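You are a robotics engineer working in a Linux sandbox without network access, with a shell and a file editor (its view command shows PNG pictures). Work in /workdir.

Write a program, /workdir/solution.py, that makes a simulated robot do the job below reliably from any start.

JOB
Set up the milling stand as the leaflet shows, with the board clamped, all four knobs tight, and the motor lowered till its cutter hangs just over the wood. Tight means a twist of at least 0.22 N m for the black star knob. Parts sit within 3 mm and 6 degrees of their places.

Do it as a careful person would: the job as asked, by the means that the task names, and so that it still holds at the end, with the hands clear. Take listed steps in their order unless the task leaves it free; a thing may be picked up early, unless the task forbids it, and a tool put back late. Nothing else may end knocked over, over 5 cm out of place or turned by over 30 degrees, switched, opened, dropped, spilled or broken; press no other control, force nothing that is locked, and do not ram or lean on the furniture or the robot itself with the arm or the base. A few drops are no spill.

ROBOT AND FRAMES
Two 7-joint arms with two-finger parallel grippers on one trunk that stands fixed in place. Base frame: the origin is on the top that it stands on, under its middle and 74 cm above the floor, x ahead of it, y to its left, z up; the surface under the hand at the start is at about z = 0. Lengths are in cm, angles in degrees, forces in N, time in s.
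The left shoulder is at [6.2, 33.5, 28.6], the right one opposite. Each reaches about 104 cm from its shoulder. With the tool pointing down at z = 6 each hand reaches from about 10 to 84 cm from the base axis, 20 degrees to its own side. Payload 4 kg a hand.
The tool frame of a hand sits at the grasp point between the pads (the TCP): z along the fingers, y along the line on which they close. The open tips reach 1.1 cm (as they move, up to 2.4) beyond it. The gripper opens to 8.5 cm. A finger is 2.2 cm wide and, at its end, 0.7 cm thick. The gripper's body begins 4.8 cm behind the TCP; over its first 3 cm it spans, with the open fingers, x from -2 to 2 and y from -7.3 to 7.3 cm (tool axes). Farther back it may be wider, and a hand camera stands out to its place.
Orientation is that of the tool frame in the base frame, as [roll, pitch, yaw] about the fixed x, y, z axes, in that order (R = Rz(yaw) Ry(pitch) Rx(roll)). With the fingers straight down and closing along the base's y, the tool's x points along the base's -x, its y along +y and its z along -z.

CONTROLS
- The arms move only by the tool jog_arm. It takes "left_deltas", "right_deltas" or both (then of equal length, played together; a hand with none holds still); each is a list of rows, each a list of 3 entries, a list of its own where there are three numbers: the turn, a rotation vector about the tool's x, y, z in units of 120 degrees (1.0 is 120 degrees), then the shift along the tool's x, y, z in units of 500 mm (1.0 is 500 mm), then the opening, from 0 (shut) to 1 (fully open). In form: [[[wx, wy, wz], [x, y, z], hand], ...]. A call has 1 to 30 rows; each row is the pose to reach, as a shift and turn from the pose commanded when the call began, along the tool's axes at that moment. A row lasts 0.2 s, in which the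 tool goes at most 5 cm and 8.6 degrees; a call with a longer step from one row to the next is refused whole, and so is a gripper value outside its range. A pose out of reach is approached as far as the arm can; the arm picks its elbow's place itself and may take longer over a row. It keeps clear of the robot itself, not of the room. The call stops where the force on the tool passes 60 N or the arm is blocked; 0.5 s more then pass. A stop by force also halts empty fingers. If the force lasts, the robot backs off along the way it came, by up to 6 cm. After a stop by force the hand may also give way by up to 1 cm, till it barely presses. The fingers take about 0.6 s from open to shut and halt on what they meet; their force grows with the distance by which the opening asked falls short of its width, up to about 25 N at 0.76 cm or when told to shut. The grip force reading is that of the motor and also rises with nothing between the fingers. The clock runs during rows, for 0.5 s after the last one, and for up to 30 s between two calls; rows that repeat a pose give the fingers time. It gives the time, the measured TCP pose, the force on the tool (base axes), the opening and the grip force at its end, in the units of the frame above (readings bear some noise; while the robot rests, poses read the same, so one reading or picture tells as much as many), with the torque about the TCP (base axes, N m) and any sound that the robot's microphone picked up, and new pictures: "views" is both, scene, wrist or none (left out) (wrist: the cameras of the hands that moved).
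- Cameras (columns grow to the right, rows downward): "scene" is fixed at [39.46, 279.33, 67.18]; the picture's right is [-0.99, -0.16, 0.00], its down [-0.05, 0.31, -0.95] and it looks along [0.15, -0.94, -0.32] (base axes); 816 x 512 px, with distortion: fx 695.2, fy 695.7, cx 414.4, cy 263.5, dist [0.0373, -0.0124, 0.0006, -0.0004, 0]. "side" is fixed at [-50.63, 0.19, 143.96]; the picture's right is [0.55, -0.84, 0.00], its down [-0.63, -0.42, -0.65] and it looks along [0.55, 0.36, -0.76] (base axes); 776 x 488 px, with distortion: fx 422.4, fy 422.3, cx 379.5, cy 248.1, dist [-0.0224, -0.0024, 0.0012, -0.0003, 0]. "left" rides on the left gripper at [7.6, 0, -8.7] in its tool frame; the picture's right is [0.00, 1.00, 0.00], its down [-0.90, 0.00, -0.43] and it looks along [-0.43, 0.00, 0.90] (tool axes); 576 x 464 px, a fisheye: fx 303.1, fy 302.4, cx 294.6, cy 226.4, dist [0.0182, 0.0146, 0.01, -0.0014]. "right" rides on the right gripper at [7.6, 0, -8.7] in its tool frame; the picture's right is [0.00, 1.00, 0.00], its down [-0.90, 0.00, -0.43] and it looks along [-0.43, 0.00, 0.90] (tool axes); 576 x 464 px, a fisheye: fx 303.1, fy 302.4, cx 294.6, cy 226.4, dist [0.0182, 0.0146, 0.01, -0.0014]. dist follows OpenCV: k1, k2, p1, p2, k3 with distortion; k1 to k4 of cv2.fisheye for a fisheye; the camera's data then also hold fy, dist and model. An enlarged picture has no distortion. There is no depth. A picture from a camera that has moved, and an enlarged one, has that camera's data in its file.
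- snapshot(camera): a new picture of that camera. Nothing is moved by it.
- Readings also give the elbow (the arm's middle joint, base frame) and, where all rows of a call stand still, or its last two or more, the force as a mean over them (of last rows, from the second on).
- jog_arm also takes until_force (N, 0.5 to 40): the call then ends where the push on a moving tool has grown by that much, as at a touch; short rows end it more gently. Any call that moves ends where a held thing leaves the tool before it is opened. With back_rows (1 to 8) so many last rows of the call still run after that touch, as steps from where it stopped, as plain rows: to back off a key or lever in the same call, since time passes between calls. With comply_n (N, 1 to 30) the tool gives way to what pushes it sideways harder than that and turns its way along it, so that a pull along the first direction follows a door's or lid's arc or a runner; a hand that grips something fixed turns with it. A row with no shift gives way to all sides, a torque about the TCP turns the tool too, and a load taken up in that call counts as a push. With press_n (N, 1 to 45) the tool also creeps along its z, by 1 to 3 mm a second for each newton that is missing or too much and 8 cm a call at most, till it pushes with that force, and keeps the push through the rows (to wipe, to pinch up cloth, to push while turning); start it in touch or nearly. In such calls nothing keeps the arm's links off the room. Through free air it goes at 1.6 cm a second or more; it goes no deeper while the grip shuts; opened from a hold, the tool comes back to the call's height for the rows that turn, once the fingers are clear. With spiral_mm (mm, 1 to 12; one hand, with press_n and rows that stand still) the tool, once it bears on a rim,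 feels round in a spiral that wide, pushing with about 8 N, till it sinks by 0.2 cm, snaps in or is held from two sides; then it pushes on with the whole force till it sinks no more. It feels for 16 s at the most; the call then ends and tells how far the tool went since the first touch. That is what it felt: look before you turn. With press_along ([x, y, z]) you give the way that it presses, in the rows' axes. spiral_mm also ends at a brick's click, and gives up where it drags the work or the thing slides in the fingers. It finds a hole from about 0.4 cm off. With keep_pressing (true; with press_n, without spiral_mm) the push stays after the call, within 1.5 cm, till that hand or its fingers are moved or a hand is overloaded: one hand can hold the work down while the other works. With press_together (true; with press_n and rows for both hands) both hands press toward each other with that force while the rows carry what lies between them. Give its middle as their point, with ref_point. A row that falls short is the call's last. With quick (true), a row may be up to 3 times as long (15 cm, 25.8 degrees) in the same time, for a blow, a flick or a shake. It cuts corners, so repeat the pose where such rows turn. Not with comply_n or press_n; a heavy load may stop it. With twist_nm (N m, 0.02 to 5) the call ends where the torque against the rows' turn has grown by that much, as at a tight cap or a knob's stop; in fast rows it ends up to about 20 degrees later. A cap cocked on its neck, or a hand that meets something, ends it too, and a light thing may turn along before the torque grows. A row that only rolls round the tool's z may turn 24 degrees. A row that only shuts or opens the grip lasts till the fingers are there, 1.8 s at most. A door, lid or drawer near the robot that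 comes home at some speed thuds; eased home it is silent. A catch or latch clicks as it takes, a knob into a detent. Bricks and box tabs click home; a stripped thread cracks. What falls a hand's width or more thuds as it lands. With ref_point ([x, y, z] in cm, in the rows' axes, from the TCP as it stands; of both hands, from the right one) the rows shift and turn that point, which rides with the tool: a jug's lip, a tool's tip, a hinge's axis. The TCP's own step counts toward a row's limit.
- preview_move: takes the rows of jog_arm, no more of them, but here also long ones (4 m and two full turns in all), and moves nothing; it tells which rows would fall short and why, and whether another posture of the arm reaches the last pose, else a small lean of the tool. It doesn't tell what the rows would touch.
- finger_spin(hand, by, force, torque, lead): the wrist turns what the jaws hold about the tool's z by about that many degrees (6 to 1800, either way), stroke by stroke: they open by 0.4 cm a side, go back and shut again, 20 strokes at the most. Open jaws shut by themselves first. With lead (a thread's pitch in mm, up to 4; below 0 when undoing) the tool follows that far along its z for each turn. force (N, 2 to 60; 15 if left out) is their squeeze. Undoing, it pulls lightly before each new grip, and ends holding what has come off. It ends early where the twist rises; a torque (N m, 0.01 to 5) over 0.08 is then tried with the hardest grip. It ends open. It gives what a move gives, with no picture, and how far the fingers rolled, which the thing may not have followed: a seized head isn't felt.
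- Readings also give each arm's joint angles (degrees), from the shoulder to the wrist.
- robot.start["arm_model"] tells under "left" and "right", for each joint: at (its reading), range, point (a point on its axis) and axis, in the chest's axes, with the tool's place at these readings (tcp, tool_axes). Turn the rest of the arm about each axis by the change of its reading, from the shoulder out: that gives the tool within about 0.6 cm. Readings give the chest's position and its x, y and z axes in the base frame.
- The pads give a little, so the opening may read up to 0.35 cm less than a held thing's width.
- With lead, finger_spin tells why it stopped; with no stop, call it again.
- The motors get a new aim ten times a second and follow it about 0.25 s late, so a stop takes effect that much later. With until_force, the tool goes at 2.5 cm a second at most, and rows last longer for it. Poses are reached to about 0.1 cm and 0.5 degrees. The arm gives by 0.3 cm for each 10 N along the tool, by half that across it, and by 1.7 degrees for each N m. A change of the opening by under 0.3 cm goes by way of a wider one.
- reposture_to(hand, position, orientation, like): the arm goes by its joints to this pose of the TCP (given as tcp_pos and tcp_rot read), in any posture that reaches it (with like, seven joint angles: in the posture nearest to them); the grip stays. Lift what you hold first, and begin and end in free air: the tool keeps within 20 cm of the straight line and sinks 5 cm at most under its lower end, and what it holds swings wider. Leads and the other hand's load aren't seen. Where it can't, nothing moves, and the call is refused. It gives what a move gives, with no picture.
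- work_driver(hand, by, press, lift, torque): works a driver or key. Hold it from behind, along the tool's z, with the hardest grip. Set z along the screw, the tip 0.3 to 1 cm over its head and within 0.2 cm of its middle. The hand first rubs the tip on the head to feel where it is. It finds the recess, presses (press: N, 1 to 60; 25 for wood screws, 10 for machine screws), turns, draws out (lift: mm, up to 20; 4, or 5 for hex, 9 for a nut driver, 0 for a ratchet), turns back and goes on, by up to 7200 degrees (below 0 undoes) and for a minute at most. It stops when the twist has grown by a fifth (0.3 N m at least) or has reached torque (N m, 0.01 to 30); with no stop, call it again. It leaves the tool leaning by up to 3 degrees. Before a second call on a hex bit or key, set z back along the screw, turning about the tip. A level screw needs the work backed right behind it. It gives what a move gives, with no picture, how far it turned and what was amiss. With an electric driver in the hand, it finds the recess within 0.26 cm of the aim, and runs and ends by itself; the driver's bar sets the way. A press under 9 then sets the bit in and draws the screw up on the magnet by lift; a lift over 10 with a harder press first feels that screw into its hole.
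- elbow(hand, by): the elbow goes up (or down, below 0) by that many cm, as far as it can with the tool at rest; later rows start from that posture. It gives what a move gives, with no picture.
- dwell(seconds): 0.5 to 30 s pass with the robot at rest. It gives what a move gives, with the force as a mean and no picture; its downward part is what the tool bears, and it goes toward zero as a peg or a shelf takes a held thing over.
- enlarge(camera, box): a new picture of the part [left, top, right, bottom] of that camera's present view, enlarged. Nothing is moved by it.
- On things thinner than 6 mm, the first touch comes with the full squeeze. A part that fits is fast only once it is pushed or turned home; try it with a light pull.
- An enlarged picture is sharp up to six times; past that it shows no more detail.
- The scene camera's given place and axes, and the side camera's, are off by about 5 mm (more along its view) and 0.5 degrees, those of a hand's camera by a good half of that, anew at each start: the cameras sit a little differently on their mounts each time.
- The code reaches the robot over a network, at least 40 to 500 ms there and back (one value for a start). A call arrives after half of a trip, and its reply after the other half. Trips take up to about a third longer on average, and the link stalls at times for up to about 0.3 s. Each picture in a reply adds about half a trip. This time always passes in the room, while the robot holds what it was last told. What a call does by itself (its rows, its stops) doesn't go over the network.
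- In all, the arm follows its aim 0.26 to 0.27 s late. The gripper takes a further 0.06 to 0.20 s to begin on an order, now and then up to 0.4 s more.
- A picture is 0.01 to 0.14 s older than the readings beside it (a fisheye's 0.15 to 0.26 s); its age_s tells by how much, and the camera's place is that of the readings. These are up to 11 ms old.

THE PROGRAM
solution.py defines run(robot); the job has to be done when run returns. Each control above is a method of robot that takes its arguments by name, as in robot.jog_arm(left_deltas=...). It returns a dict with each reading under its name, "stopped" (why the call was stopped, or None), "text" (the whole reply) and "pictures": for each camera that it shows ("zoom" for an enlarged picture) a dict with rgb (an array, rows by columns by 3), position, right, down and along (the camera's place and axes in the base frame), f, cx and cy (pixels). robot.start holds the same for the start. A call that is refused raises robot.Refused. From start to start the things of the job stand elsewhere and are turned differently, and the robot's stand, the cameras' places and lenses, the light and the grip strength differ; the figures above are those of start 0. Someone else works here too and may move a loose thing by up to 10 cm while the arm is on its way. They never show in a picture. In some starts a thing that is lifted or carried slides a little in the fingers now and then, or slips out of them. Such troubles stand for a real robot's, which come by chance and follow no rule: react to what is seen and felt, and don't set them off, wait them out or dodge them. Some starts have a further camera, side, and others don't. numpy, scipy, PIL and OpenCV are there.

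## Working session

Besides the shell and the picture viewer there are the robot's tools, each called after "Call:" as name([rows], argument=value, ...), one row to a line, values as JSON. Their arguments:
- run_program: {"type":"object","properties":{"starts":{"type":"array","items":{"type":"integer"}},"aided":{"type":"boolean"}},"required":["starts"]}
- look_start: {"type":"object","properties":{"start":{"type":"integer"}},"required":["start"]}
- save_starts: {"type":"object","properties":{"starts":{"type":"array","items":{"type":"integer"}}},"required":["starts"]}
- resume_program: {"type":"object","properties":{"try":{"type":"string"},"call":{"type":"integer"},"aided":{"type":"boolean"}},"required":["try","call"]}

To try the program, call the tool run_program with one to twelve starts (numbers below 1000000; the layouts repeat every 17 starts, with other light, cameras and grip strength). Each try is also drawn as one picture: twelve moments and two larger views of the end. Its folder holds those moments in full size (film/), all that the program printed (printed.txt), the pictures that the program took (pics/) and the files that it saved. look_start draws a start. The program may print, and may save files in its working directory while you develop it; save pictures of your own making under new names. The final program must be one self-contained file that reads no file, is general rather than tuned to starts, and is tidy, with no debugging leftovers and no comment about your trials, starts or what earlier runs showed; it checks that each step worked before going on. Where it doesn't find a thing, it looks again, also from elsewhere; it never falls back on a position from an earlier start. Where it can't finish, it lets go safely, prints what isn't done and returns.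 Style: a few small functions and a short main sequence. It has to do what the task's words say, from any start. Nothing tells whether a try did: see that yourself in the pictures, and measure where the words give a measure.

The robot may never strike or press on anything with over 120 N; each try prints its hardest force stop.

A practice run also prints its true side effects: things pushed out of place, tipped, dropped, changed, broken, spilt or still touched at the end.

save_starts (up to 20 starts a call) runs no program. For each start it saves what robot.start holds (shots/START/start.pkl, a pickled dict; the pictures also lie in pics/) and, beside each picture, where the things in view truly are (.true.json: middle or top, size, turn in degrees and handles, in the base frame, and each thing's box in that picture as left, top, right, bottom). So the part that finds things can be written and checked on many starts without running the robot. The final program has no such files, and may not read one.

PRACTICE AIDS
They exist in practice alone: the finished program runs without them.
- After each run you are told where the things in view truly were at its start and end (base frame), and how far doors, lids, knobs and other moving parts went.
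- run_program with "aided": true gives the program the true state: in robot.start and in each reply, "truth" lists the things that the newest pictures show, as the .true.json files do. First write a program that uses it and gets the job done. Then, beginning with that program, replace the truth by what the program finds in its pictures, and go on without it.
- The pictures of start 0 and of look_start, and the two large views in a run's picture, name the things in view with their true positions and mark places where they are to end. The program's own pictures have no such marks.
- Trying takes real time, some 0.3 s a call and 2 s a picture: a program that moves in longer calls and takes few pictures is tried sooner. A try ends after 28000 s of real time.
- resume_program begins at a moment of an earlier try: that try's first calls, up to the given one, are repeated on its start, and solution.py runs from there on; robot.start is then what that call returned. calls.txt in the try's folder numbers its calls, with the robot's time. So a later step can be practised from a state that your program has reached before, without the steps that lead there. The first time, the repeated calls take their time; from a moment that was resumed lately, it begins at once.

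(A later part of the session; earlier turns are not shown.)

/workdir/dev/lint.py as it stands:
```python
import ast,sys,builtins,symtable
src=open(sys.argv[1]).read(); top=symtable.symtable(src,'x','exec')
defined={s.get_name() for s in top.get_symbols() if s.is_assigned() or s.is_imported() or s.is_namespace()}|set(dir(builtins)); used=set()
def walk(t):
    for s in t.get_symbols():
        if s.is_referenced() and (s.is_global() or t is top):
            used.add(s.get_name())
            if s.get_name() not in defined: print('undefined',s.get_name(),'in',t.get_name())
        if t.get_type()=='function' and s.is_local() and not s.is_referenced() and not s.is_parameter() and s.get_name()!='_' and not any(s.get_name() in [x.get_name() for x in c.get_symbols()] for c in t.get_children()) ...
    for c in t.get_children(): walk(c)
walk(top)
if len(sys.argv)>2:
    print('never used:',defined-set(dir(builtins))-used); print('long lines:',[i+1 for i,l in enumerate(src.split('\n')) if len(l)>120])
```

Call:
run_program(starts=[3000,3002,2008,3007,3008,3009,3010,3011,3012,3013,3014,3015], aided=true)

```text
start 3000: the program ran to its end; ended at 1636 s after 441 calls; force stops 0; side effects: none; picture: runs/020_start3000/film.png
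truly, at the start (base frame, cm): orange stop peg middle [44.4, 46.0, 3.1], turned -88.0 degrees; orange stop peg middle [48.9, 46.2, 3.1], turned -88.0 degrees; orange stop peg middle [44.2, 50.6, 3.1], turned -88.0 degrees; orange stop peg middle [48.8, 50.8, 3.1], turned -88.0 degrees; pale packing board middle [32.5, 53.0, 0.9], turned -92.0 degrees; dark hardwood board middle [12.0, 51.2, 1.0], turned -80.0 degrees; black heel post middle [44.1, 55.2, 4.1], turned -88.0 degrees; blue strap clamp middle [58.0, 56.7, 0.6], turned -7.0 degrees; red depth sleeve middle [11.1, -9.9, 3.9], turned -86.0 degrees; black heel post middle [48.7, 55.4, 4.1], turned -88.0 degrees; blue strap clamp middle [58.9, 62.1, 0.6], turned 9.0 degrees; red depth sleeve middle [15.2, -29.8, 3.9], turned -83.0 degrees; motor bridge middle [40.3, -17.0, 0.8], turned -91.0 degrees; milling motor middle [50.9, -11.5, 9.4], turned -73.0 degrees; black star knob middle [12.8, -3.8, 1.2], turned 54.0 degrees; black star knob middle [18.5, -15.6, 1.2], turned 59.0 degrees
truly, at the end (base frame, cm): orange stop peg middle [26.8, 25.0, 2.7], turned -124.0 degrees; orange stop peg middle [26.7, 15.0, 2.7], turned -147.0 degrees; orange stop peg middle [34.2, 25.0, 2.7], turned -153.0 degrees; orange stop peg middle [34.2, 15.0, 2.7], turned -163.0 degrees; pale packing board middle [30.6, 20.0, 2.9], turned -90.0 degrees; dark hardwood board middle [30.5, 20.1, 4.8], turned -90.0 degrees; black heel post middle [30.5, 4.2, 3.7], turned -167.0 degrees; blue strap clamp middle [30.4, 33.2, 6.4], turned 90.0 degrees; red depth sleeve middle [21.3, 27.8, 5.9], turned -41.0 degrees; black heel post middle [30.5, 35.8, 3.7], turned -48.0 degrees; blue strap clamp middle [30.5, 6.8, 6.4], turned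 -90.0 degrees; red depth sleeve middle [39.7, 12.3, 5.9], turned -147.0 degrees; motor bridge middle [30.5, 20.0, 10.6], turned -40.0 degrees; milling motor middle [30.6, 19.9, 14.0], turned -35.0 degrees; black star knob middle [21.3, 27.7, 12.7], turned -160.0 degrees; black star knob middle [39.7, 12.3, 12.7], turned 121.0 degrees
packing board: the packing board slipped out of the fingers
heel post: the heel post slipped out of the fingers
star knob: the hand fell short
wall 2392 cpu 75

start 3002: the program ran to its end; ended at 1540 s after 412 calls; force stops 0; side effects: none; picture: runs/020_start3002/film.png
truly, at the start (base frame, cm): orange stop peg middle [40.9, 13.2, 3.1], turned -96.0 degrees; orange stop peg middle [45.5, 12.7, 3.1], turned -96.0 degrees; orange stop peg middle [41.4, 17.8, 3.1], turned -96.0 degrees; orange stop peg middle [46.0, 17.3, 3.1], turned -96.0 degrees; pale packing board middle [33.4, 25.6, 0.9], turned -87.0 degrees; dark hardwood board middle [15.8, 13.5, 1.0], turned -114.0 degrees; black heel post middle [41.9, 22.3, 4.1], turned -96.0 degrees; blue strap clamp middle [44.3, 30.1, 0.6], turned 3.0 degrees; red depth sleeve middle [16.4, -42.3, 3.9], turned -84.0 degrees; black heel post middle [46.4, 21.9, 4.1], turned -96.0 degrees; blue strap clamp middle [39.3, 42.5, 0.6], turned 7.0 degrees; red depth sleeve middle [14.3, -52.3, 3.9], turned -103.0 degrees; motor bridge middle [38.2, -47.0, 0.8], turned -90.0 degrees; milling motor middle [48.4, -41.5, 9.4], turned -56.0 degrees; black star knob middle [20.1, -33.8, 1.2], turned 92.0 degrees; black star knob middle [24.5, -43.0, 1.2], turned 119.0 degrees
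truly, at the end (base frame, cm): orange stop peg middle [34.2, -5.0, 2.7], turned -116.0 degrees; orange stop peg middle [34.2, -15.0, 2.7], turned -116.0 degrees; orange stop peg middle [26.8, -5.0, 2.7], turned -108.0 degrees; orange stop peg middle [26.8, -15.0, 2.7], turned -109.0 degrees; pale packing board middle [30.5, -10.1, 2.9], turned -90.0 degrees; dark hardwood board middle [30.5, -10.0, 4.8], turned -90.0 degrees; black heel post middle [30.5, 5.8, 3.7], turned -143.0 degrees; blue strap clamp middle [30.6, -23.1, 6.4], turned -90.0 degrees; red depth sleeve middle [39.7, -17.7, 5.9], turned -7.0 degrees; black heel post middle [30.5, -25.8, 3.7], turned -157.0 degrees; blue strap clamp middle [30.5, 3.2, 6.4], turned 90.0 degrees; red depth sleeve middle [21.3, -2.2, 5.9], turned 25.0 degrees; motor bridge middle [30.5, -10.0, 10.6], turned -40.0 degrees; milling motor middle [30.5, -9.9, 14.0], turned -6.0 degrees; black star knob middle [39.7, -17.7, 12.7], turned -120.0 degrees; black star knob middle [21.3, -2.3, 12.7], turned 120.0 degrees
wall 2353 cpu 54

start 2008: the program ran to its end; ended at 1730 s after 436 calls; force stops 0; side effects: none; picture: runs/020_start2008/film.png
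truly, at the start (base frame, cm): orange stop peg middle [46.1, 36.6, 3.1], turned -90.0 degrees; orange stop peg middle [50.7, 36.6, 3.1], turned -90.0 degrees; orange stop peg middle [46.1, 41.2, 3.1], turned -90.0 degrees; orange stop peg middle [50.7, 41.2, 3.1], turned -90.0 degrees; pale packing board middle [35.2, 45.7, 0.9], turned -97.0 degrees; dark hardwood board middle [18.6, 45.6, 1.0], turned -81.0 degrees; black heel post middle [46.1, 45.8, 4.1], turned -90.0 degrees; blue strap clamp middle [51.0, 51.8, 0.6], turned -10.0 degrees; red depth sleeve middle [13.0, -25.9, 3.9], turned -111.0 degrees; black heel post middle [50.7, 45.8, 4.1], turned -90.0 degrees; blue strap clamp middle [50.3, 59.3, 0.6], turned -4.0 degrees; red depth sleeve middle [26.0, -31.1, 3.9], turned -52.0 degrees; motor bridge middle [37.8, -28.7, 0.8], turned -91.0 degrees; milling motor middle [47.8, -19.8, 9.4], turned -100.0 degrees; black star knob middle [21.9, -16.8, 1.2], turned 104.0 degrees; black star knob middle [25.7, -23.8, 1.2], turned 86.0 degrees
truly, at the end (base frame, cm): orange stop peg middle [26.8, 5.0, 2.7], turned -159.0 degrees; orange stop peg middle [26.8, 15.0, 2.7], turned 165.0 degrees; orange stop peg middle [34.2, 5.0, 2.7], turned 179.0 degrees; orange stop peg middle [34.2, 15.0, 2.7], turned -169.0 degrees; pale packing board middle [30.5, 10.0, 2.9], turned 90.0 degrees; dark hardwood board middle [30.6, 10.1, 4.8], turned -90.0 degrees; black heel post middle [30.5, -5.8, 3.7], turned -162.0 degrees; blue strap clamp middle [30.4, 23.3, 6.4], turned 90.0 degrees; red depth sleeve middle [39.7, 2.3, 5.9], turned -41.0 degrees; black heel post middle [30.5, 25.8, 3.7], turned -154.0 degrees; blue strap clamp middle [30.6, -3.2, 6.4], turned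 -90.0 degrees; red depth sleeve middle [21.3, 17.7, 5.9], turned -44.0 degrees; motor bridge middle [30.5, 10.0, 10.6], turned -40.0 degrees; milling motor middle [30.5, 10.1, 14.0], turned -66.0 degrees; black star knob middle [30.5, -2.2, 8.2], turned 67.0 degrees; black star knob middle [21.3, 17.7, 12.7], turned 61.0 degrees
star knob: the star knob slipped out of the fingers
wall 2539 cpu 64

start 3007: the program ran to its end; ended at 1641 s after 450 calls; force stops 0; side effects: none; picture: runs/020_start3007/film.png
truly, at the start (base frame, cm): orange stop peg middle [41.6, 23.4, 3.1], turned -93.0 degrees; orange stop peg middle [46.2, 23.2, 3.1], turned -93.0 degrees; orange stop peg middle [41.8, 28.0, 3.1], turned -93.0 degrees; orange stop peg middle [46.4, 27.7, 3.1], turned -93.0 degrees; pale packing board middle [34.0, 35.8, 0.9], turned -83.0 degrees; dark hardwood board middle [25.2, 39.9, 1.0], turned -90.0 degrees; black heel post middle [42.1, 32.6, 4.1], turned -93.0 degrees; blue strap clamp middle [53.3, 42.2, 0.6], turned 11.0 degrees; red depth sleeve middle [27.5, -38.9, 3.9], turned -127.0 degrees; black heel post middle [46.7, 32.3, 4.1], turned -93.0 degrees; blue strap clamp middle [41.7, 50.8, 0.6], turned -3.0 degrees; red depth sleeve middle [14.5, -36.5, 3.9], turned -73.0 degrees; motor bridge middle [41.8, -37.8, 0.8], turned -86.0 degrees; milling motor middle [52.0, -29.3, 9.4], turned -78.0 degrees; black star knob middle [13.6, -24.9, 1.2], turned 64.0 degrees; black star knob middle [21.0, -36.1, 1.2], turned 120.0 degrees
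truly, at the end (base frame, cm): orange stop peg middle [34.3, 5.0, 2.7], turned -101.0 degrees; orange stop peg middle [34.2, -5.0, 2.7], turned -114.0 degrees; orange stop peg middle [26.8, 5.0, 2.7], turned -111.0 degrees; orange stop peg middle [26.8, -5.0, 2.7], turned -104.0 degrees; pale packing board middle [30.6, 0.0, 2.9], turned -90.0 degrees; dark hardwood board middle [30.6, -0.1, 4.8], turned -90.0 degrees; black heel post middle [30.5, 15.8, 3.7], turned -159.0 degrees; blue strap clamp middle [30.5, -13.1, 6.4], turned -90.0 degrees; red depth sleeve middle [21.3, 7.7, 5.9], turned -45.0 degrees; black heel post middle [30.5, -15.8, 3.7], turned -147.0 degrees; blue strap clamp middle [30.5, 13.1, 6.4], turned 90.0 degrees; red depth sleeve middle [39.7, -7.7, 5.9], turned 24.0 degrees; motor bridge middle [30.5, 0.1, 10.6], turned 140.0 degrees; milling motor middle [30.5, 0.1, 14.0], turned 31.0 degrees; black star knob middle [39.7, -7.7, 12.7], turned 60.0 degrees; black star knob middle [21.3, 7.7, 12.7], turned -120.0 degrees
star knob: the fingers missed the star knob
star knob: something is not where it was
milling motor: something is not where it was
wall 2460 cpu 65

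start 3008: the program ran to its end; ended at 1919 s after 548 calls; force stops 0; side effects: none; picture: runs/020_start3008/film.png
truly, at the start (base frame, cm): orange stop peg middle [41.8, 47.0, 3.1], turned -89.0 degrees; orange stop peg middle [46.4, 47.0, 3.1], turned -89.0 degrees; orange stop peg middle [41.7, 51.6, 3.1], turned -89.0 degrees; orange stop peg middle [46.3, 51.6, 3.1], turned -89.0 degrees; pale packing board middle [34.2, 54.9, 0.9], turned -93.0 degrees; dark hardwood board middle [18.2, 57.4, 1.0], turned -129.0 degrees; black heel post middle [41.7, 56.2, 4.1], turned -89.0 degrees; blue strap clamp middle [48.9, 62.2, 0.6], turned -6.0 degrees; red depth sleeve middle [29.8, -25.0, 3.9], turned -120.0 degrees; black heel post middle [46.3, 56.2, 4.1], turned -89.0 degrees; blue strap clamp middle [50.6, 70.3, 0.6], turned -16.0 degrees; red depth sleeve middle [25.2, -31.8, 3.9], turned -96.0 degrees; motor bridge middle [39.4, -18.9, 0.8], turned -85.0 degrees; milling motor middle [50.8, -9.1, 9.4], turned -54.0 degrees; black star knob middle [18.1, -6.5, 1.2], turned 70.0 degrees; black star knob middle [11.2, 0.9, 1.2], turned 90.0 degrees
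truly, at the end (base frame, cm): orange stop peg middle [26.8, 25.0, 2.7], turned -132.0 degrees; orange stop peg middle [26.8, 15.0, 2.7], turned -159.0 degrees; orange stop peg middle [34.2, 25.0, 2.7], turned -139.0 degrees; orange stop peg middle [34.2, 15.0, 2.7], turned -157.0 degrees; pale packing board middle [30.6, 19.9, 2.9], turned 90.0 degrees; dark hardwood board middle [30.6, 20.0, 4.8], turned -90.0 degrees; black heel post middle [30.5, 4.2, 3.7], turned -180.0 degrees; blue strap clamp middle [30.4, 33.1, 6.4], turned 90.0 degrees; red depth sleeve middle [21.3, 27.7, 5.9], turned -163.0 degrees; black heel post middle [30.5, 35.8, 3.7], turned -167.0 degrees; blue strap clamp middle [30.5, 6.7, 6.4], turned -90.0 degrees; red depth sleeve middle [39.7, 12.3, 5.9], turned -53.0 degrees; motor bridge middle [30.5, 20.0, 10.6], turned -40.0 degrees; milling motor middle [30.5, 20.0, 14.0], turned -28.0 degrees; black star knob middle [30.5, 32.2, 8.2], turned -47.0 degrees; black star knob middle [39.7, 12.3, 12.7], turned 120.0 degrees
star knob: the star knob slipped out of the fingers
star knob: the star knob slipped out of the fingers
star knob: the star knob slipped out of the fingers
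wall 2820 cpu 123

start 3009: the program ran to its end; ended at 1448 s after 374 calls; force stops 0; side effects: none; picture: runs/020_start3009/film.png
truly, at the start (base frame, cm): orange stop peg middle [45.2, 46.3, 3.1], turned -95.0 degrees; orange stop peg middle [49.8, 45.8, 3.1], turned -95.0 degrees; orange stop peg middle [45.6, 50.8, 3.1], turned -95.0 degrees; orange stop peg middle [50.2, 50.4, 3.1], turned -95.0 degrees; pale packing board middle [35.8, 54.4, 0.9], turned -96.0 degrees; dark hardwood board middle [18.7, 47.8, 1.0], turned -129.0 degrees; black heel post middle [46.0, 55.4, 4.1], turned -95.0 degrees; blue strap clamp middle [48.2, 62.0, 0.6], turned -8.0 degrees; red depth sleeve middle [33.8, -21.8, 3.9], turned -107.0 degrees; black heel post middle [50.6, 55.0, 4.1], turned -95.0 degrees; blue strap clamp middle [50.7, 68.0, 0.6], turned -20.0 degrees; red depth sleeve middle [28.8, -30.8, 3.9], turned -95.0 degrees; motor bridge middle [40.6, -20.5, 0.8], turned -89.0 degrees; milling motor middle [49.9, -6.6, 9.4], turned -90.0 degrees; black star knob middle [9.9, 3.1, 1.2], turned 90.0 degrees; black star knob middle [18.7, -4.5, 1.2], turned 121.0 degrees
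truly, at the end (base frame, cm): orange stop peg middle [26.8, 15.0, 2.7], turned -162.0 degrees; orange stop peg middle [34.2, 25.0, 2.7], turned -145.0 degrees; orange stop peg middle [34.2, 15.0, 2.7], turned -155.0 degrees; orange stop peg middle [26.8, 25.0, 2.7], turned -162.0 degrees; pale packing board middle [30.5, 19.9, 2.9], turned 90.0 degrees; dark hardwood board middle [30.5, 19.9, 4.8], turned -90.0 degrees; black heel post middle [30.5, 4.2, 3.7], turned 179.0 degrees; blue strap clamp middle [30.5, 6.7, 6.4], turned -90.0 degrees; red depth sleeve middle [21.3, 27.7, 5.9], turned -158.0 degrees; black heel post middle [30.5, 35.8, 3.7], turned -55.0 degrees; blue strap clamp middle [30.5, 33.2, 6.4], turned 90.0 degrees; red depth sleeve middle [39.7, 12.3, 5.9], turned -53.0 degrees; motor bridge middle [30.5, 20.0, 10.6], turned -40.0 degrees; milling motor middle [30.5, 20.0, 14.0], turned -56.0 degrees; black star knob middle [39.7, 12.3, 12.7], turned 120.0 degrees; black star knob middle [30.5, 32.2, 8.2], turned 127.0 degrees
wall 2205 cpu 64

start 3010: the program ran to its end; ended at 2049 s after 594 calls; force stops 0; side effects: none; picture: runs/020_start3010/film.png
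truly, at the start (base frame, cm): orange stop peg middle [49.2, 45.4, 3.1], turned -92.0 degrees; orange stop peg middle [53.8, 45.2, 3.1], turned -92.0 degrees; orange stop peg middle [49.3, 50.0, 3.1], turned -92.0 degrees; orange stop peg middle [53.9, 49.8, 3.1], turned -92.0 degrees; pale packing board middle [32.8, 53.2, 0.9], turned -93.0 degrees; dark hardwood board middle [15.4, 55.0, 1.0], turned -108.0 degrees; black heel post middle [49.4, 54.6, 4.1], turned -92.0 degrees; blue strap clamp middle [52.1, 61.8, 0.6], turned -12.0 degrees; red depth sleeve middle [24.1, -21.3, 3.9], turned -119.0 degrees; black heel post middle [54.0, 54.4, 4.1], turned -92.0 degrees; blue strap clamp middle [38.8, 72.3, 0.6], turned 6.0 degrees; red depth sleeve middle [32.6, -21.7, 3.9], turned -75.0 degrees; motor bridge middle [41.9, -19.5, 0.8], turned -90.0 degrees; milling motor middle [54.5, -8.5, 9.4], turned -118.0 degrees; black star knob middle [17.0, -5.6, 1.2], turned 97.0 degrees; black star knob middle [23.9, -8.1, 1.2], turned 90.0 degrees
truly, at the end (base frame, cm): orange stop peg middle [34.2, 25.0, 2.7], turned 133.0 degrees; orange stop peg middle [26.8, 25.0, 2.7], turned 174.0 degrees; orange stop peg middle [34.2, 15.0, 2.7], turned 20.0 degrees; orange stop peg middle [26.8, 15.0, 2.7], turned -174.0 degrees; pale packing board middle [30.6, 20.0, 2.9], turned 90.0 degrees; dark hardwood board middle [30.5, 19.9, 4.8], turned -90.0 degrees; black heel post middle [30.5, 4.2, 3.7], turned -173.0 degrees; blue strap clamp middle [30.5, 33.2, 6.4], turned 90.0 degrees; red depth sleeve middle [39.7, 12.3, 5.9], turned -80.0 degrees; black heel post middle [30.5, 35.8, 3.7], turned -63.0 degrees; blue strap clamp middle [30.5, 6.7, 6.4], turned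 -90.0 degrees; red depth sleeve middle [21.3, 27.7, 5.9], turned -134.0 degrees; motor bridge middle [30.5, 20.0, 10.6], turned -40.0 degrees; milling motor middle [30.5, 20.1, 14.0], turned -138.0 degrees; black star knob middle [30.5, 32.2, 8.2], turned 125.0 degrees; black star knob middle [39.7, 12.3, 12.7], turned 120.0 degrees
stop peg: the stop peg slipped out of the fingers
stop peg: the stop peg slipped out of the fingers
stop peg: the hardwood board is not to be seen
hardwood board: the hardwood board slipped out of the fingers
heel post: the heel post does not sit right
star knob: the fingers missed the star knob
star knob: something is not where it was
milling motor: something is not where it was
wall 3007 cpu 171

start 3011: the program ran to its end; ended at 1586 s after 443 calls; force stops 0; side effects: none; picture: runs/020_start3011/film.png
truly, at the start (base frame, cm): orange stop peg middle [46.1, 36.6, 3.1], turned -90.0 degrees; orange stop peg middle [50.7, 36.6, 3.1], turned -90.0 degrees; orange stop peg middle [46.1, 41.2, 3.1], turned -90.0 degrees; orange stop peg middle [50.7, 41.2, 3.1], turned -90.0 degrees; pale packing board middle [35.2, 45.8, 0.9], turned -97.0 degrees; dark hardwood board middle [18.6, 45.6, 1.0], turned -81.0 degrees; black heel post middle [46.1, 45.8, 4.1], turned -90.0 degrees; blue strap clamp middle [51.0, 51.8, 0.6], turned -10.0 degrees; red depth sleeve middle [13.0, -25.8, 3.9], turned -111.0 degrees; black heel post middle [50.7, 45.8, 4.1], turned -90.0 degrees; blue strap clamp middle [50.3, 59.3, 0.6], turned -4.0 degrees; red depth sleeve middle [26.0, -31.1, 3.9], turned -52.0 degrees; motor bridge middle [37.8, -28.7, 0.8], turned -91.0 degrees; milling motor middle [47.8, -19.8, 9.4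], turned -100.0 degrees; black star knob middle [21.9, -16.7, 1.2], turned 104.0 degrees; black star knob middle [25.7, -23.8, 1.2], turned 86.0 degrees
truly, at the end (base frame, cm): orange stop peg middle [26.8, 5.0, 2.7], turned -159.0 degrees; orange stop peg middle [26.7, 15.0, 2.7], turned 155.0 degrees; orange stop peg middle [34.2, 5.0, 2.7], turned -177.0 degrees; orange stop peg middle [34.2, 15.0, 2.7], turned -167.0 degrees; pale packing board middle [30.4, 10.1, 2.9], turned 90.0 degrees; dark hardwood board middle [30.5, 10.1, 4.8], turned -90.0 degrees; black heel post middle [30.5, -5.8, 3.7], turned -175.0 degrees; blue strap clamp middle [30.5, 23.3, 6.4], turned 90.0 degrees; red depth sleeve middle [39.7, 2.3, 5.9], turned -25.0 degrees; black heel post middle [30.5, 25.8, 3.7], turned -147.0 degrees; blue strap clamp middle [30.5, -3.2, 6.4], turned -90.0 degrees; red depth sleeve middle [21.3, 17.7, 5.9], turned -39.0 degrees; motor bridge middle [30.5, 10.0, 10.6], turned -40.0 degrees; milling motor middle [30.5, 10.1, 14.0], turned -60.0 degrees; black star knob middle [30.5, -2.2, 8.2], turned 73.0 degrees; black star knob middle [21.3, 17.7, 12.7], turned -59.0 degrees
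star knob: the star knob slipped out of the fingers
wall 2424 cpu 76

start 3012: the program ran to its end; ended at 1724 s after 458 calls; force stops 0; side effects: none; picture: runs/020_start3012/film.png
truly, at the start (base frame, cm): orange stop peg middle [43.0, 5.2, 3.1], turned -88.0 degrees; orange stop peg middle [47.6, 5.3, 3.1], turned -88.0 degrees; orange stop peg middle [42.9, 9.8, 3.1], turned -88.0 degrees; orange stop peg middle [47.5, 9.9, 3.1], turned -88.0 degrees; pale packing board middle [32.3, 13.7, 0.9], turned -91.0 degrees; dark hardwood board middle [18.2, 4.2, 1.0], turned -118.0 degrees; black heel post middle [42.8, 14.4, 4.1], turned -88.0 degrees; blue strap clamp middle [56.6, 15.3, 0.6], turned -8.0 degrees; red depth sleeve middle [14.6, -54.6, 3.9], turned -84.0 degrees; black heel post middle [47.4, 14.5, 4.1], turned -88.0 degrees; blue strap clamp middle [52.9, 23.6, 0.6], turned 20.0 degrees; red depth sleeve middle [14.9, -60.9, 3.9], turned -61.0 degrees; motor bridge middle [39.0, -57.0, 0.8], turned -92.0 degrees; milling motor middle [48.9, -51.7, 9.4], turned -106.0 degrees; black star knob middle [16.6, -45.7, 1.2], turned 120.0 degrees; black star knob middle [23.3, -55.5, 1.2], turned 118.0 degrees
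truly, at the end (base frame, cm): orange stop peg middle [34.2, -25.0, 2.7], turned -161.0 degrees; orange stop peg middle [26.8, -15.0, 2.7], turned -109.0 degrees; orange stop peg middle [26.8, -25.0, 2.7], turned -129.0 degrees; orange stop peg middle [34.3, -15.0, 2.7], turned -102.0 degrees; pale packing board middle [30.6, -20.1, 2.9], turned -90.0 degrees; dark hardwood board middle [30.6, -20.0, 4.8], turned -90.0 degrees; black heel post middle [30.5, -35.8, 3.7], turned 170.0 degrees; blue strap clamp middle [30.4, -33.1, 6.4], turned -90.0 degrees; red depth sleeve middle [39.7, -27.7, 5.9], turned -1.0 degrees; black heel post middle [30.5, -4.2, 3.7], turned -119.0 degrees; blue strap clamp middle [30.5, -6.7, 6.4], turned 90.0 degrees; red depth sleeve middle [21.3, -12.2, 5.9], turned 75.0 degrees; motor bridge middle [30.5, -20.0, 10.6], turned -40.0 degrees; milling motor middle [30.6, -20.0, 14.0], turned -53.0 degrees; black star knob middle [39.7, -27.7, 12.7], turned 120.0 degrees; black star knob middle [30.5, -7.8, 8.2], turned -166.0 degrees
stop peg: the stop peg slipped out of the fingers
hardwood board: something is not where it was
wall 2574 cpu 65

start 3013: the program ran to its end; ended at 1722 s after 466 calls; force stops 0; side effects: none; picture: runs/020_start3013/film.png
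truly, at the start (base frame, cm): orange stop peg middle [45.7, 15.5, 3.1], turned -95.0 degrees; orange stop peg middle [50.3, 15.1, 3.1], turned -95.0 degrees; orange stop peg middle [46.0, 20.1, 3.1], turned -95.0 degrees; orange stop peg middle [50.6, 19.7, 3.1], turned -95.0 degrees; pale packing board middle [32.3, 24.7, 0.9], turned -88.0 degrees; dark hardwood board middle [15.1, 16.0, 1.0], turned -95.0 degrees; black heel post middle [46.4, 24.7, 4.1], turned -95.0 degrees; blue strap clamp middle [45.1, 30.6, 0.6], turned 4.0 degrees; red depth sleeve middle [33.0, -49.2, 3.9], turned -86.0 degrees; black heel post middle [51.0, 24.3, 4.1], turned -95.0 degrees; blue strap clamp middle [52.2, 38.0, 0.6], turned 31.0 degrees; red depth sleeve middle [22.7, -58.2, 3.9], turned -83.0 degrees; motor bridge middle [41.4, -48.1, 0.8], turned -89.0 degrees; milling motor middle [52.4, -39.9, 9.4], turned -96.0 degrees; black star knob middle [13.4, -24.2, 1.2], turned 58.0 degrees; black star knob middle [15.9, -40.7, 1.2], turned 114.0 degrees
truly, at the end (base frame, cm): orange stop peg middle [34.3, -15.0, 2.7], turned -101.0 degrees; orange stop peg middle [26.7, -5.0, 2.7], turned -150.0 degrees; orange stop peg middle [26.7, -15.0, 2.7], turned -101.0 degrees; orange stop peg middle [34.3, -5.0, 2.7], turned -103.0 degrees; pale packing board middle [30.4, -10.1, 2.9], turned -90.0 degrees; dark hardwood board middle [30.6, -10.0, 4.8], turned -90.0 degrees; black heel post middle [30.5, 5.8, 3.7], turned -119.0 degrees; blue strap clamp middle [30.5, 3.3, 6.4], turned 90.0 degrees; red depth sleeve middle [21.3, -2.3, 5.9], turned 12.0 degrees; black heel post middle [30.5, -25.8, 3.7], turned -155.0 degrees; blue strap clamp middle [30.6, -23.2, 6.4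], turned -90.0 degrees; red depth sleeve middle [39.7, -17.7, 5.9], turned 9.0 degrees; motor bridge middle [30.5, -10.0, 10.6], turned -40.0 degrees; milling motor middle [30.6, -10.0, 14.0], turned -44.0 degrees; black star knob middle [39.7, -17.7, 12.7], turned -60.0 degrees; black star knob middle [21.3, -2.3, 12.7], turned -60.0 degrees
motor bridge: the fingers missed the motor bridge
motor bridge: something is not where it was
wall 2615 cpu 73

start 3014: the program ran to its end; ended at 1477 s after 366 calls; force stops 0; side effects: none; picture: runs/020_start3014/film.png
truly, at the start (base frame, cm): orange stop peg middle [43.5, 45.9, 3.1], turned -92.0 degrees; orange stop peg middle [48.1, 45.8, 3.1], turned -92.0 degrees; orange stop peg middle [43.7, 50.5, 3.1], turned -92.0 degrees; orange stop peg middle [48.3, 50.4, 3.1], turned -92.0 degrees; pale packing board middle [34.3, 56.5, 0.9], turned -95.0 degrees; dark hardwood board middle [18.2, 53.9, 1.0], turned -114.0 degrees; black heel post middle [43.8, 55.1, 4.1], turned -92.0 degrees; blue strap clamp middle [46.0, 61.5, 0.6], turned -3.0 degrees; red depth sleeve middle [17.7, -10.5, 3.9], turned -126.0 degrees; black heel post middle [48.4, 55.0, 4.1], turned -92.0 degrees; blue strap clamp middle [56.2, 64.7, 0.6], turned 13.0 degrees; red depth sleeve middle [25.0, -20.6, 3.9], turned -76.0 degrees; motor bridge middle [38.2, -17.0, 0.8], turned -90.0 degrees; milling motor middle [47.9, -10.1, 9.4], turned -85.0 degrees; black star knob middle [16.0, 1.4, 1.2], turned 86.0 degrees; black star knob middle [25.1, -11.6, 1.2], turned 74.0 degrees
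truly, at the end (base frame, cm): orange stop peg middle [26.8, 15.0, 2.7], turned -148.0 degrees; orange stop peg middle [34.3, 25.0, 2.7], turned -146.0 degrees; orange stop peg middle [34.3, 15.0, 2.7], turned -146.0 degrees; orange stop peg middle [26.8, 25.0, 2.7], turned -169.0 degrees; pale packing board middle [30.5, 19.9, 2.9], turned 90.0 degrees; dark hardwood board middle [30.6, 20.1, 4.8], turned -90.0 degrees; black heel post middle [30.5, 4.2, 3.7], turned -171.0 degrees; blue strap clamp middle [30.4, 6.8, 6.4], turned -90.0 degrees; red depth sleeve middle [21.3, 27.7, 5.9], turned -71.0 degrees; black heel post middle [30.5, 35.8, 3.7], turned -73.0 degrees; blue strap clamp middle [30.5, 33.1, 6.4], turned 90.0 degrees; red depth sleeve middle [39.7, 12.2, 5.9], turned -39.0 degrees; motor bridge middle [30.5, 20.0, 10.6], turned -40.0 degrees; milling motor middle [30.5, 20.1, 14.0], turned -56.0 degrees; black star knob middle [21.3, 27.7, 12.7], turned 121.0 degrees; black star knob middle [39.7, 12.3, 12.7], turned 60.0 degrees
wall 2182 cpu 63

start 3015: the program ran to its end; ended at 1534 s after 424 calls; force stops 0; side effects: none; picture: runs/020_start3015/film.png
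truly, at the start (base frame, cm): orange stop peg middle [43.5, 6.7, 3.1], turned -96.0 degrees; orange stop peg middle [48.1, 6.2, 3.1], turned -96.0 degrees; orange stop peg middle [44.0, 11.2, 3.1], turned -96.0 degrees; orange stop peg middle [48.5, 10.8, 3.1], turned -96.0 degrees; pale packing board middle [33.5, 12.9, 0.9], turned -93.0 degrees; dark hardwood board middle [13.4, 8.5, 1.0], turned -115.0 degrees; black heel post middle [44.4, 15.8, 4.1], turned -96.0 degrees; blue strap clamp middle [57.1, 11.6, 0.6], turned -22.0 degrees; red depth sleeve middle [27.1, -60.9, 3.9], turned -125.0 degrees; black heel post middle [49.0, 15.3, 4.1], turned -96.0 degrees; blue strap clamp middle [47.8, 31.2, 0.6], turned -28.0 degrees; red depth sleeve middle [31.8, -70.4, 3.9], turned -76.0 degrees; motor bridge middle [39.0, -57.7, 0.8], turned -90.0 degrees; milling motor middle [49.0, -50.7, 9.4], turned -81.0 degrees; black star knob middle [19.5, -43.0, 1.2], turned 93.0 degrees; black star knob middle [16.4, -52.3, 1.2], turned 105.0 degrees
truly, at the end (base frame, cm): orange stop peg middle [34.2, -25.0, 2.7], turned -132.0 degrees; orange stop peg middle [26.8, -15.0, 2.7], turned -132.0 degrees; orange stop peg middle [26.7, -25.0, 2.7], turned -124.0 degrees; orange stop peg middle [34.2, -15.0, 2.7], turned -112.0 degrees; pale packing board middle [30.5, -20.0, 2.9], turned -90.0 degrees; dark hardwood board middle [30.5, -20.0, 4.8], turned -90.0 degrees; black heel post middle [30.5, -35.8, 3.7], turned 176.0 degrees; blue strap clamp middle [30.5, -33.3, 6.4], turned -90.0 degrees; red depth sleeve middle [39.7, -27.7, 5.9], turned -54.0 degrees; black heel post middle [30.5, -4.2, 3.7], turned -132.0 degrees; blue strap clamp middle [30.5,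 -6.8, 6.4], turned 90.0 degrees; red depth sleeve middle [21.3, -12.3, 5.9], turned 42.0 degrees; motor bridge middle [30.5, -20.0, 10.6], turned -40.0 degrees; milling motor middle [30.6, -20.0, 14.0], turned -25.0 degrees; black star knob middle [39.7, -27.7, 12.7], turned 60.0 degrees; black star knob middle [21.3, -12.3, 12.7], turned 33.0 degrees
wall 2294 cpu 56
```

```bash
cd /workdir/dev; cp -r src src_v19; ls; wc -l src/*; cat build.sh; ls ../runs | tail -30
```

```text
ba.py
brief.py
build.sh
cases.py
col.py
collect.py
crop.py
dbg.py
dropset.pkl
dropviews.py
e1.py
e2.py
e3.py
e4.py
e5.py
eR0.npy
ed.py
ev.pkl
ev.py
evall.pkl
ex.sh
fails.py
feat.py
feat2.py
geo.py
hook.py
kb.sh
kn.py
lg.sh
lib0.py
lib1.py
lint.py
m1.py
m2.py
mc.py
mc.txt
mc2.py
meas.py
mkset.py
off.py
pan.py
pix.pkl
plate0.pkl
pn.pkl
sheet.py
slide.pkl
sol.py
src
src_v14
src_v15
src_v16
src_v17
src_v18
src_v19
steps.py
stock1.pkl
stock10.pkl
stock11.pkl
stock12.pkl
stock2.pkl
stock3.pkl
stock4.pkl
stock5.pkl
stock6.pkl
stock7.pkl
stock8.pkl
stock9.pkl
t1.py
t10.py
t11.py
t11_after.txt
t11_before.txt
t12.py
t13.py
t14.py
t15.py
t16.py
t17.py
t18.py
t19.py
t2.py
t20.py
t21.py
t22.py
t3.py
t30.py
t31.py
t32.py
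t33.py
t34.py
t35.py
t36.py
t4.py
t40.py
t41.py
t42.py
t43.py
t44.py
t45.py
t46.py
t47.py
t5.py
t50.py
t51.py
t52.py
t53.py
t54.py
t55.py
t56.py
t57.py
t58.py
t59.py
t6.py
t60.py
t61.py
t62.py
t63.py
t64.py
t65.py
t66.py
t67.py
t7.py
t8.py
t9.py
tru.py
x_drop.py
x_kdrop.py
x_knob.py
  136 src/1_geometry.py
  182 src/2_parts.py
  280 src/3_vision.py
  187 src/4_hand.py
  172 src/5_bench.py
   97 src/6_plan.py
  202 src/7_task.py
   11 src/9_main.py
 1267 total
#!/bin/bash
cd /workdir/dev; cat src/*.py > sol.py
if [ "$1" = clean ]; then cp sol.py ../solution.py; else cat sol.py hook.py $1 > ../solution.py; fi
python3 lint.py ../solution.py; python3 -c "import ast;ast.parse(open('/workdir/solution.py').read())"; wc -l sol.py
018_start2000
018_start2005
018_start2006
018_start2008
018_start2010
018_start3000
018_start3001
018_start3002
018_start3003
018_start3004
018_start3005
018_start3006
019_start1001
019_start1002
019_start1004
019_start1005
019_start1010
019_start1011
020_start2008
020_start3000
020_start3002
020_start3007
020_start3008
020_start3009
020_start3010
020_start3011
020_start3012
020_start3013
020_start3014
020_start3015
```

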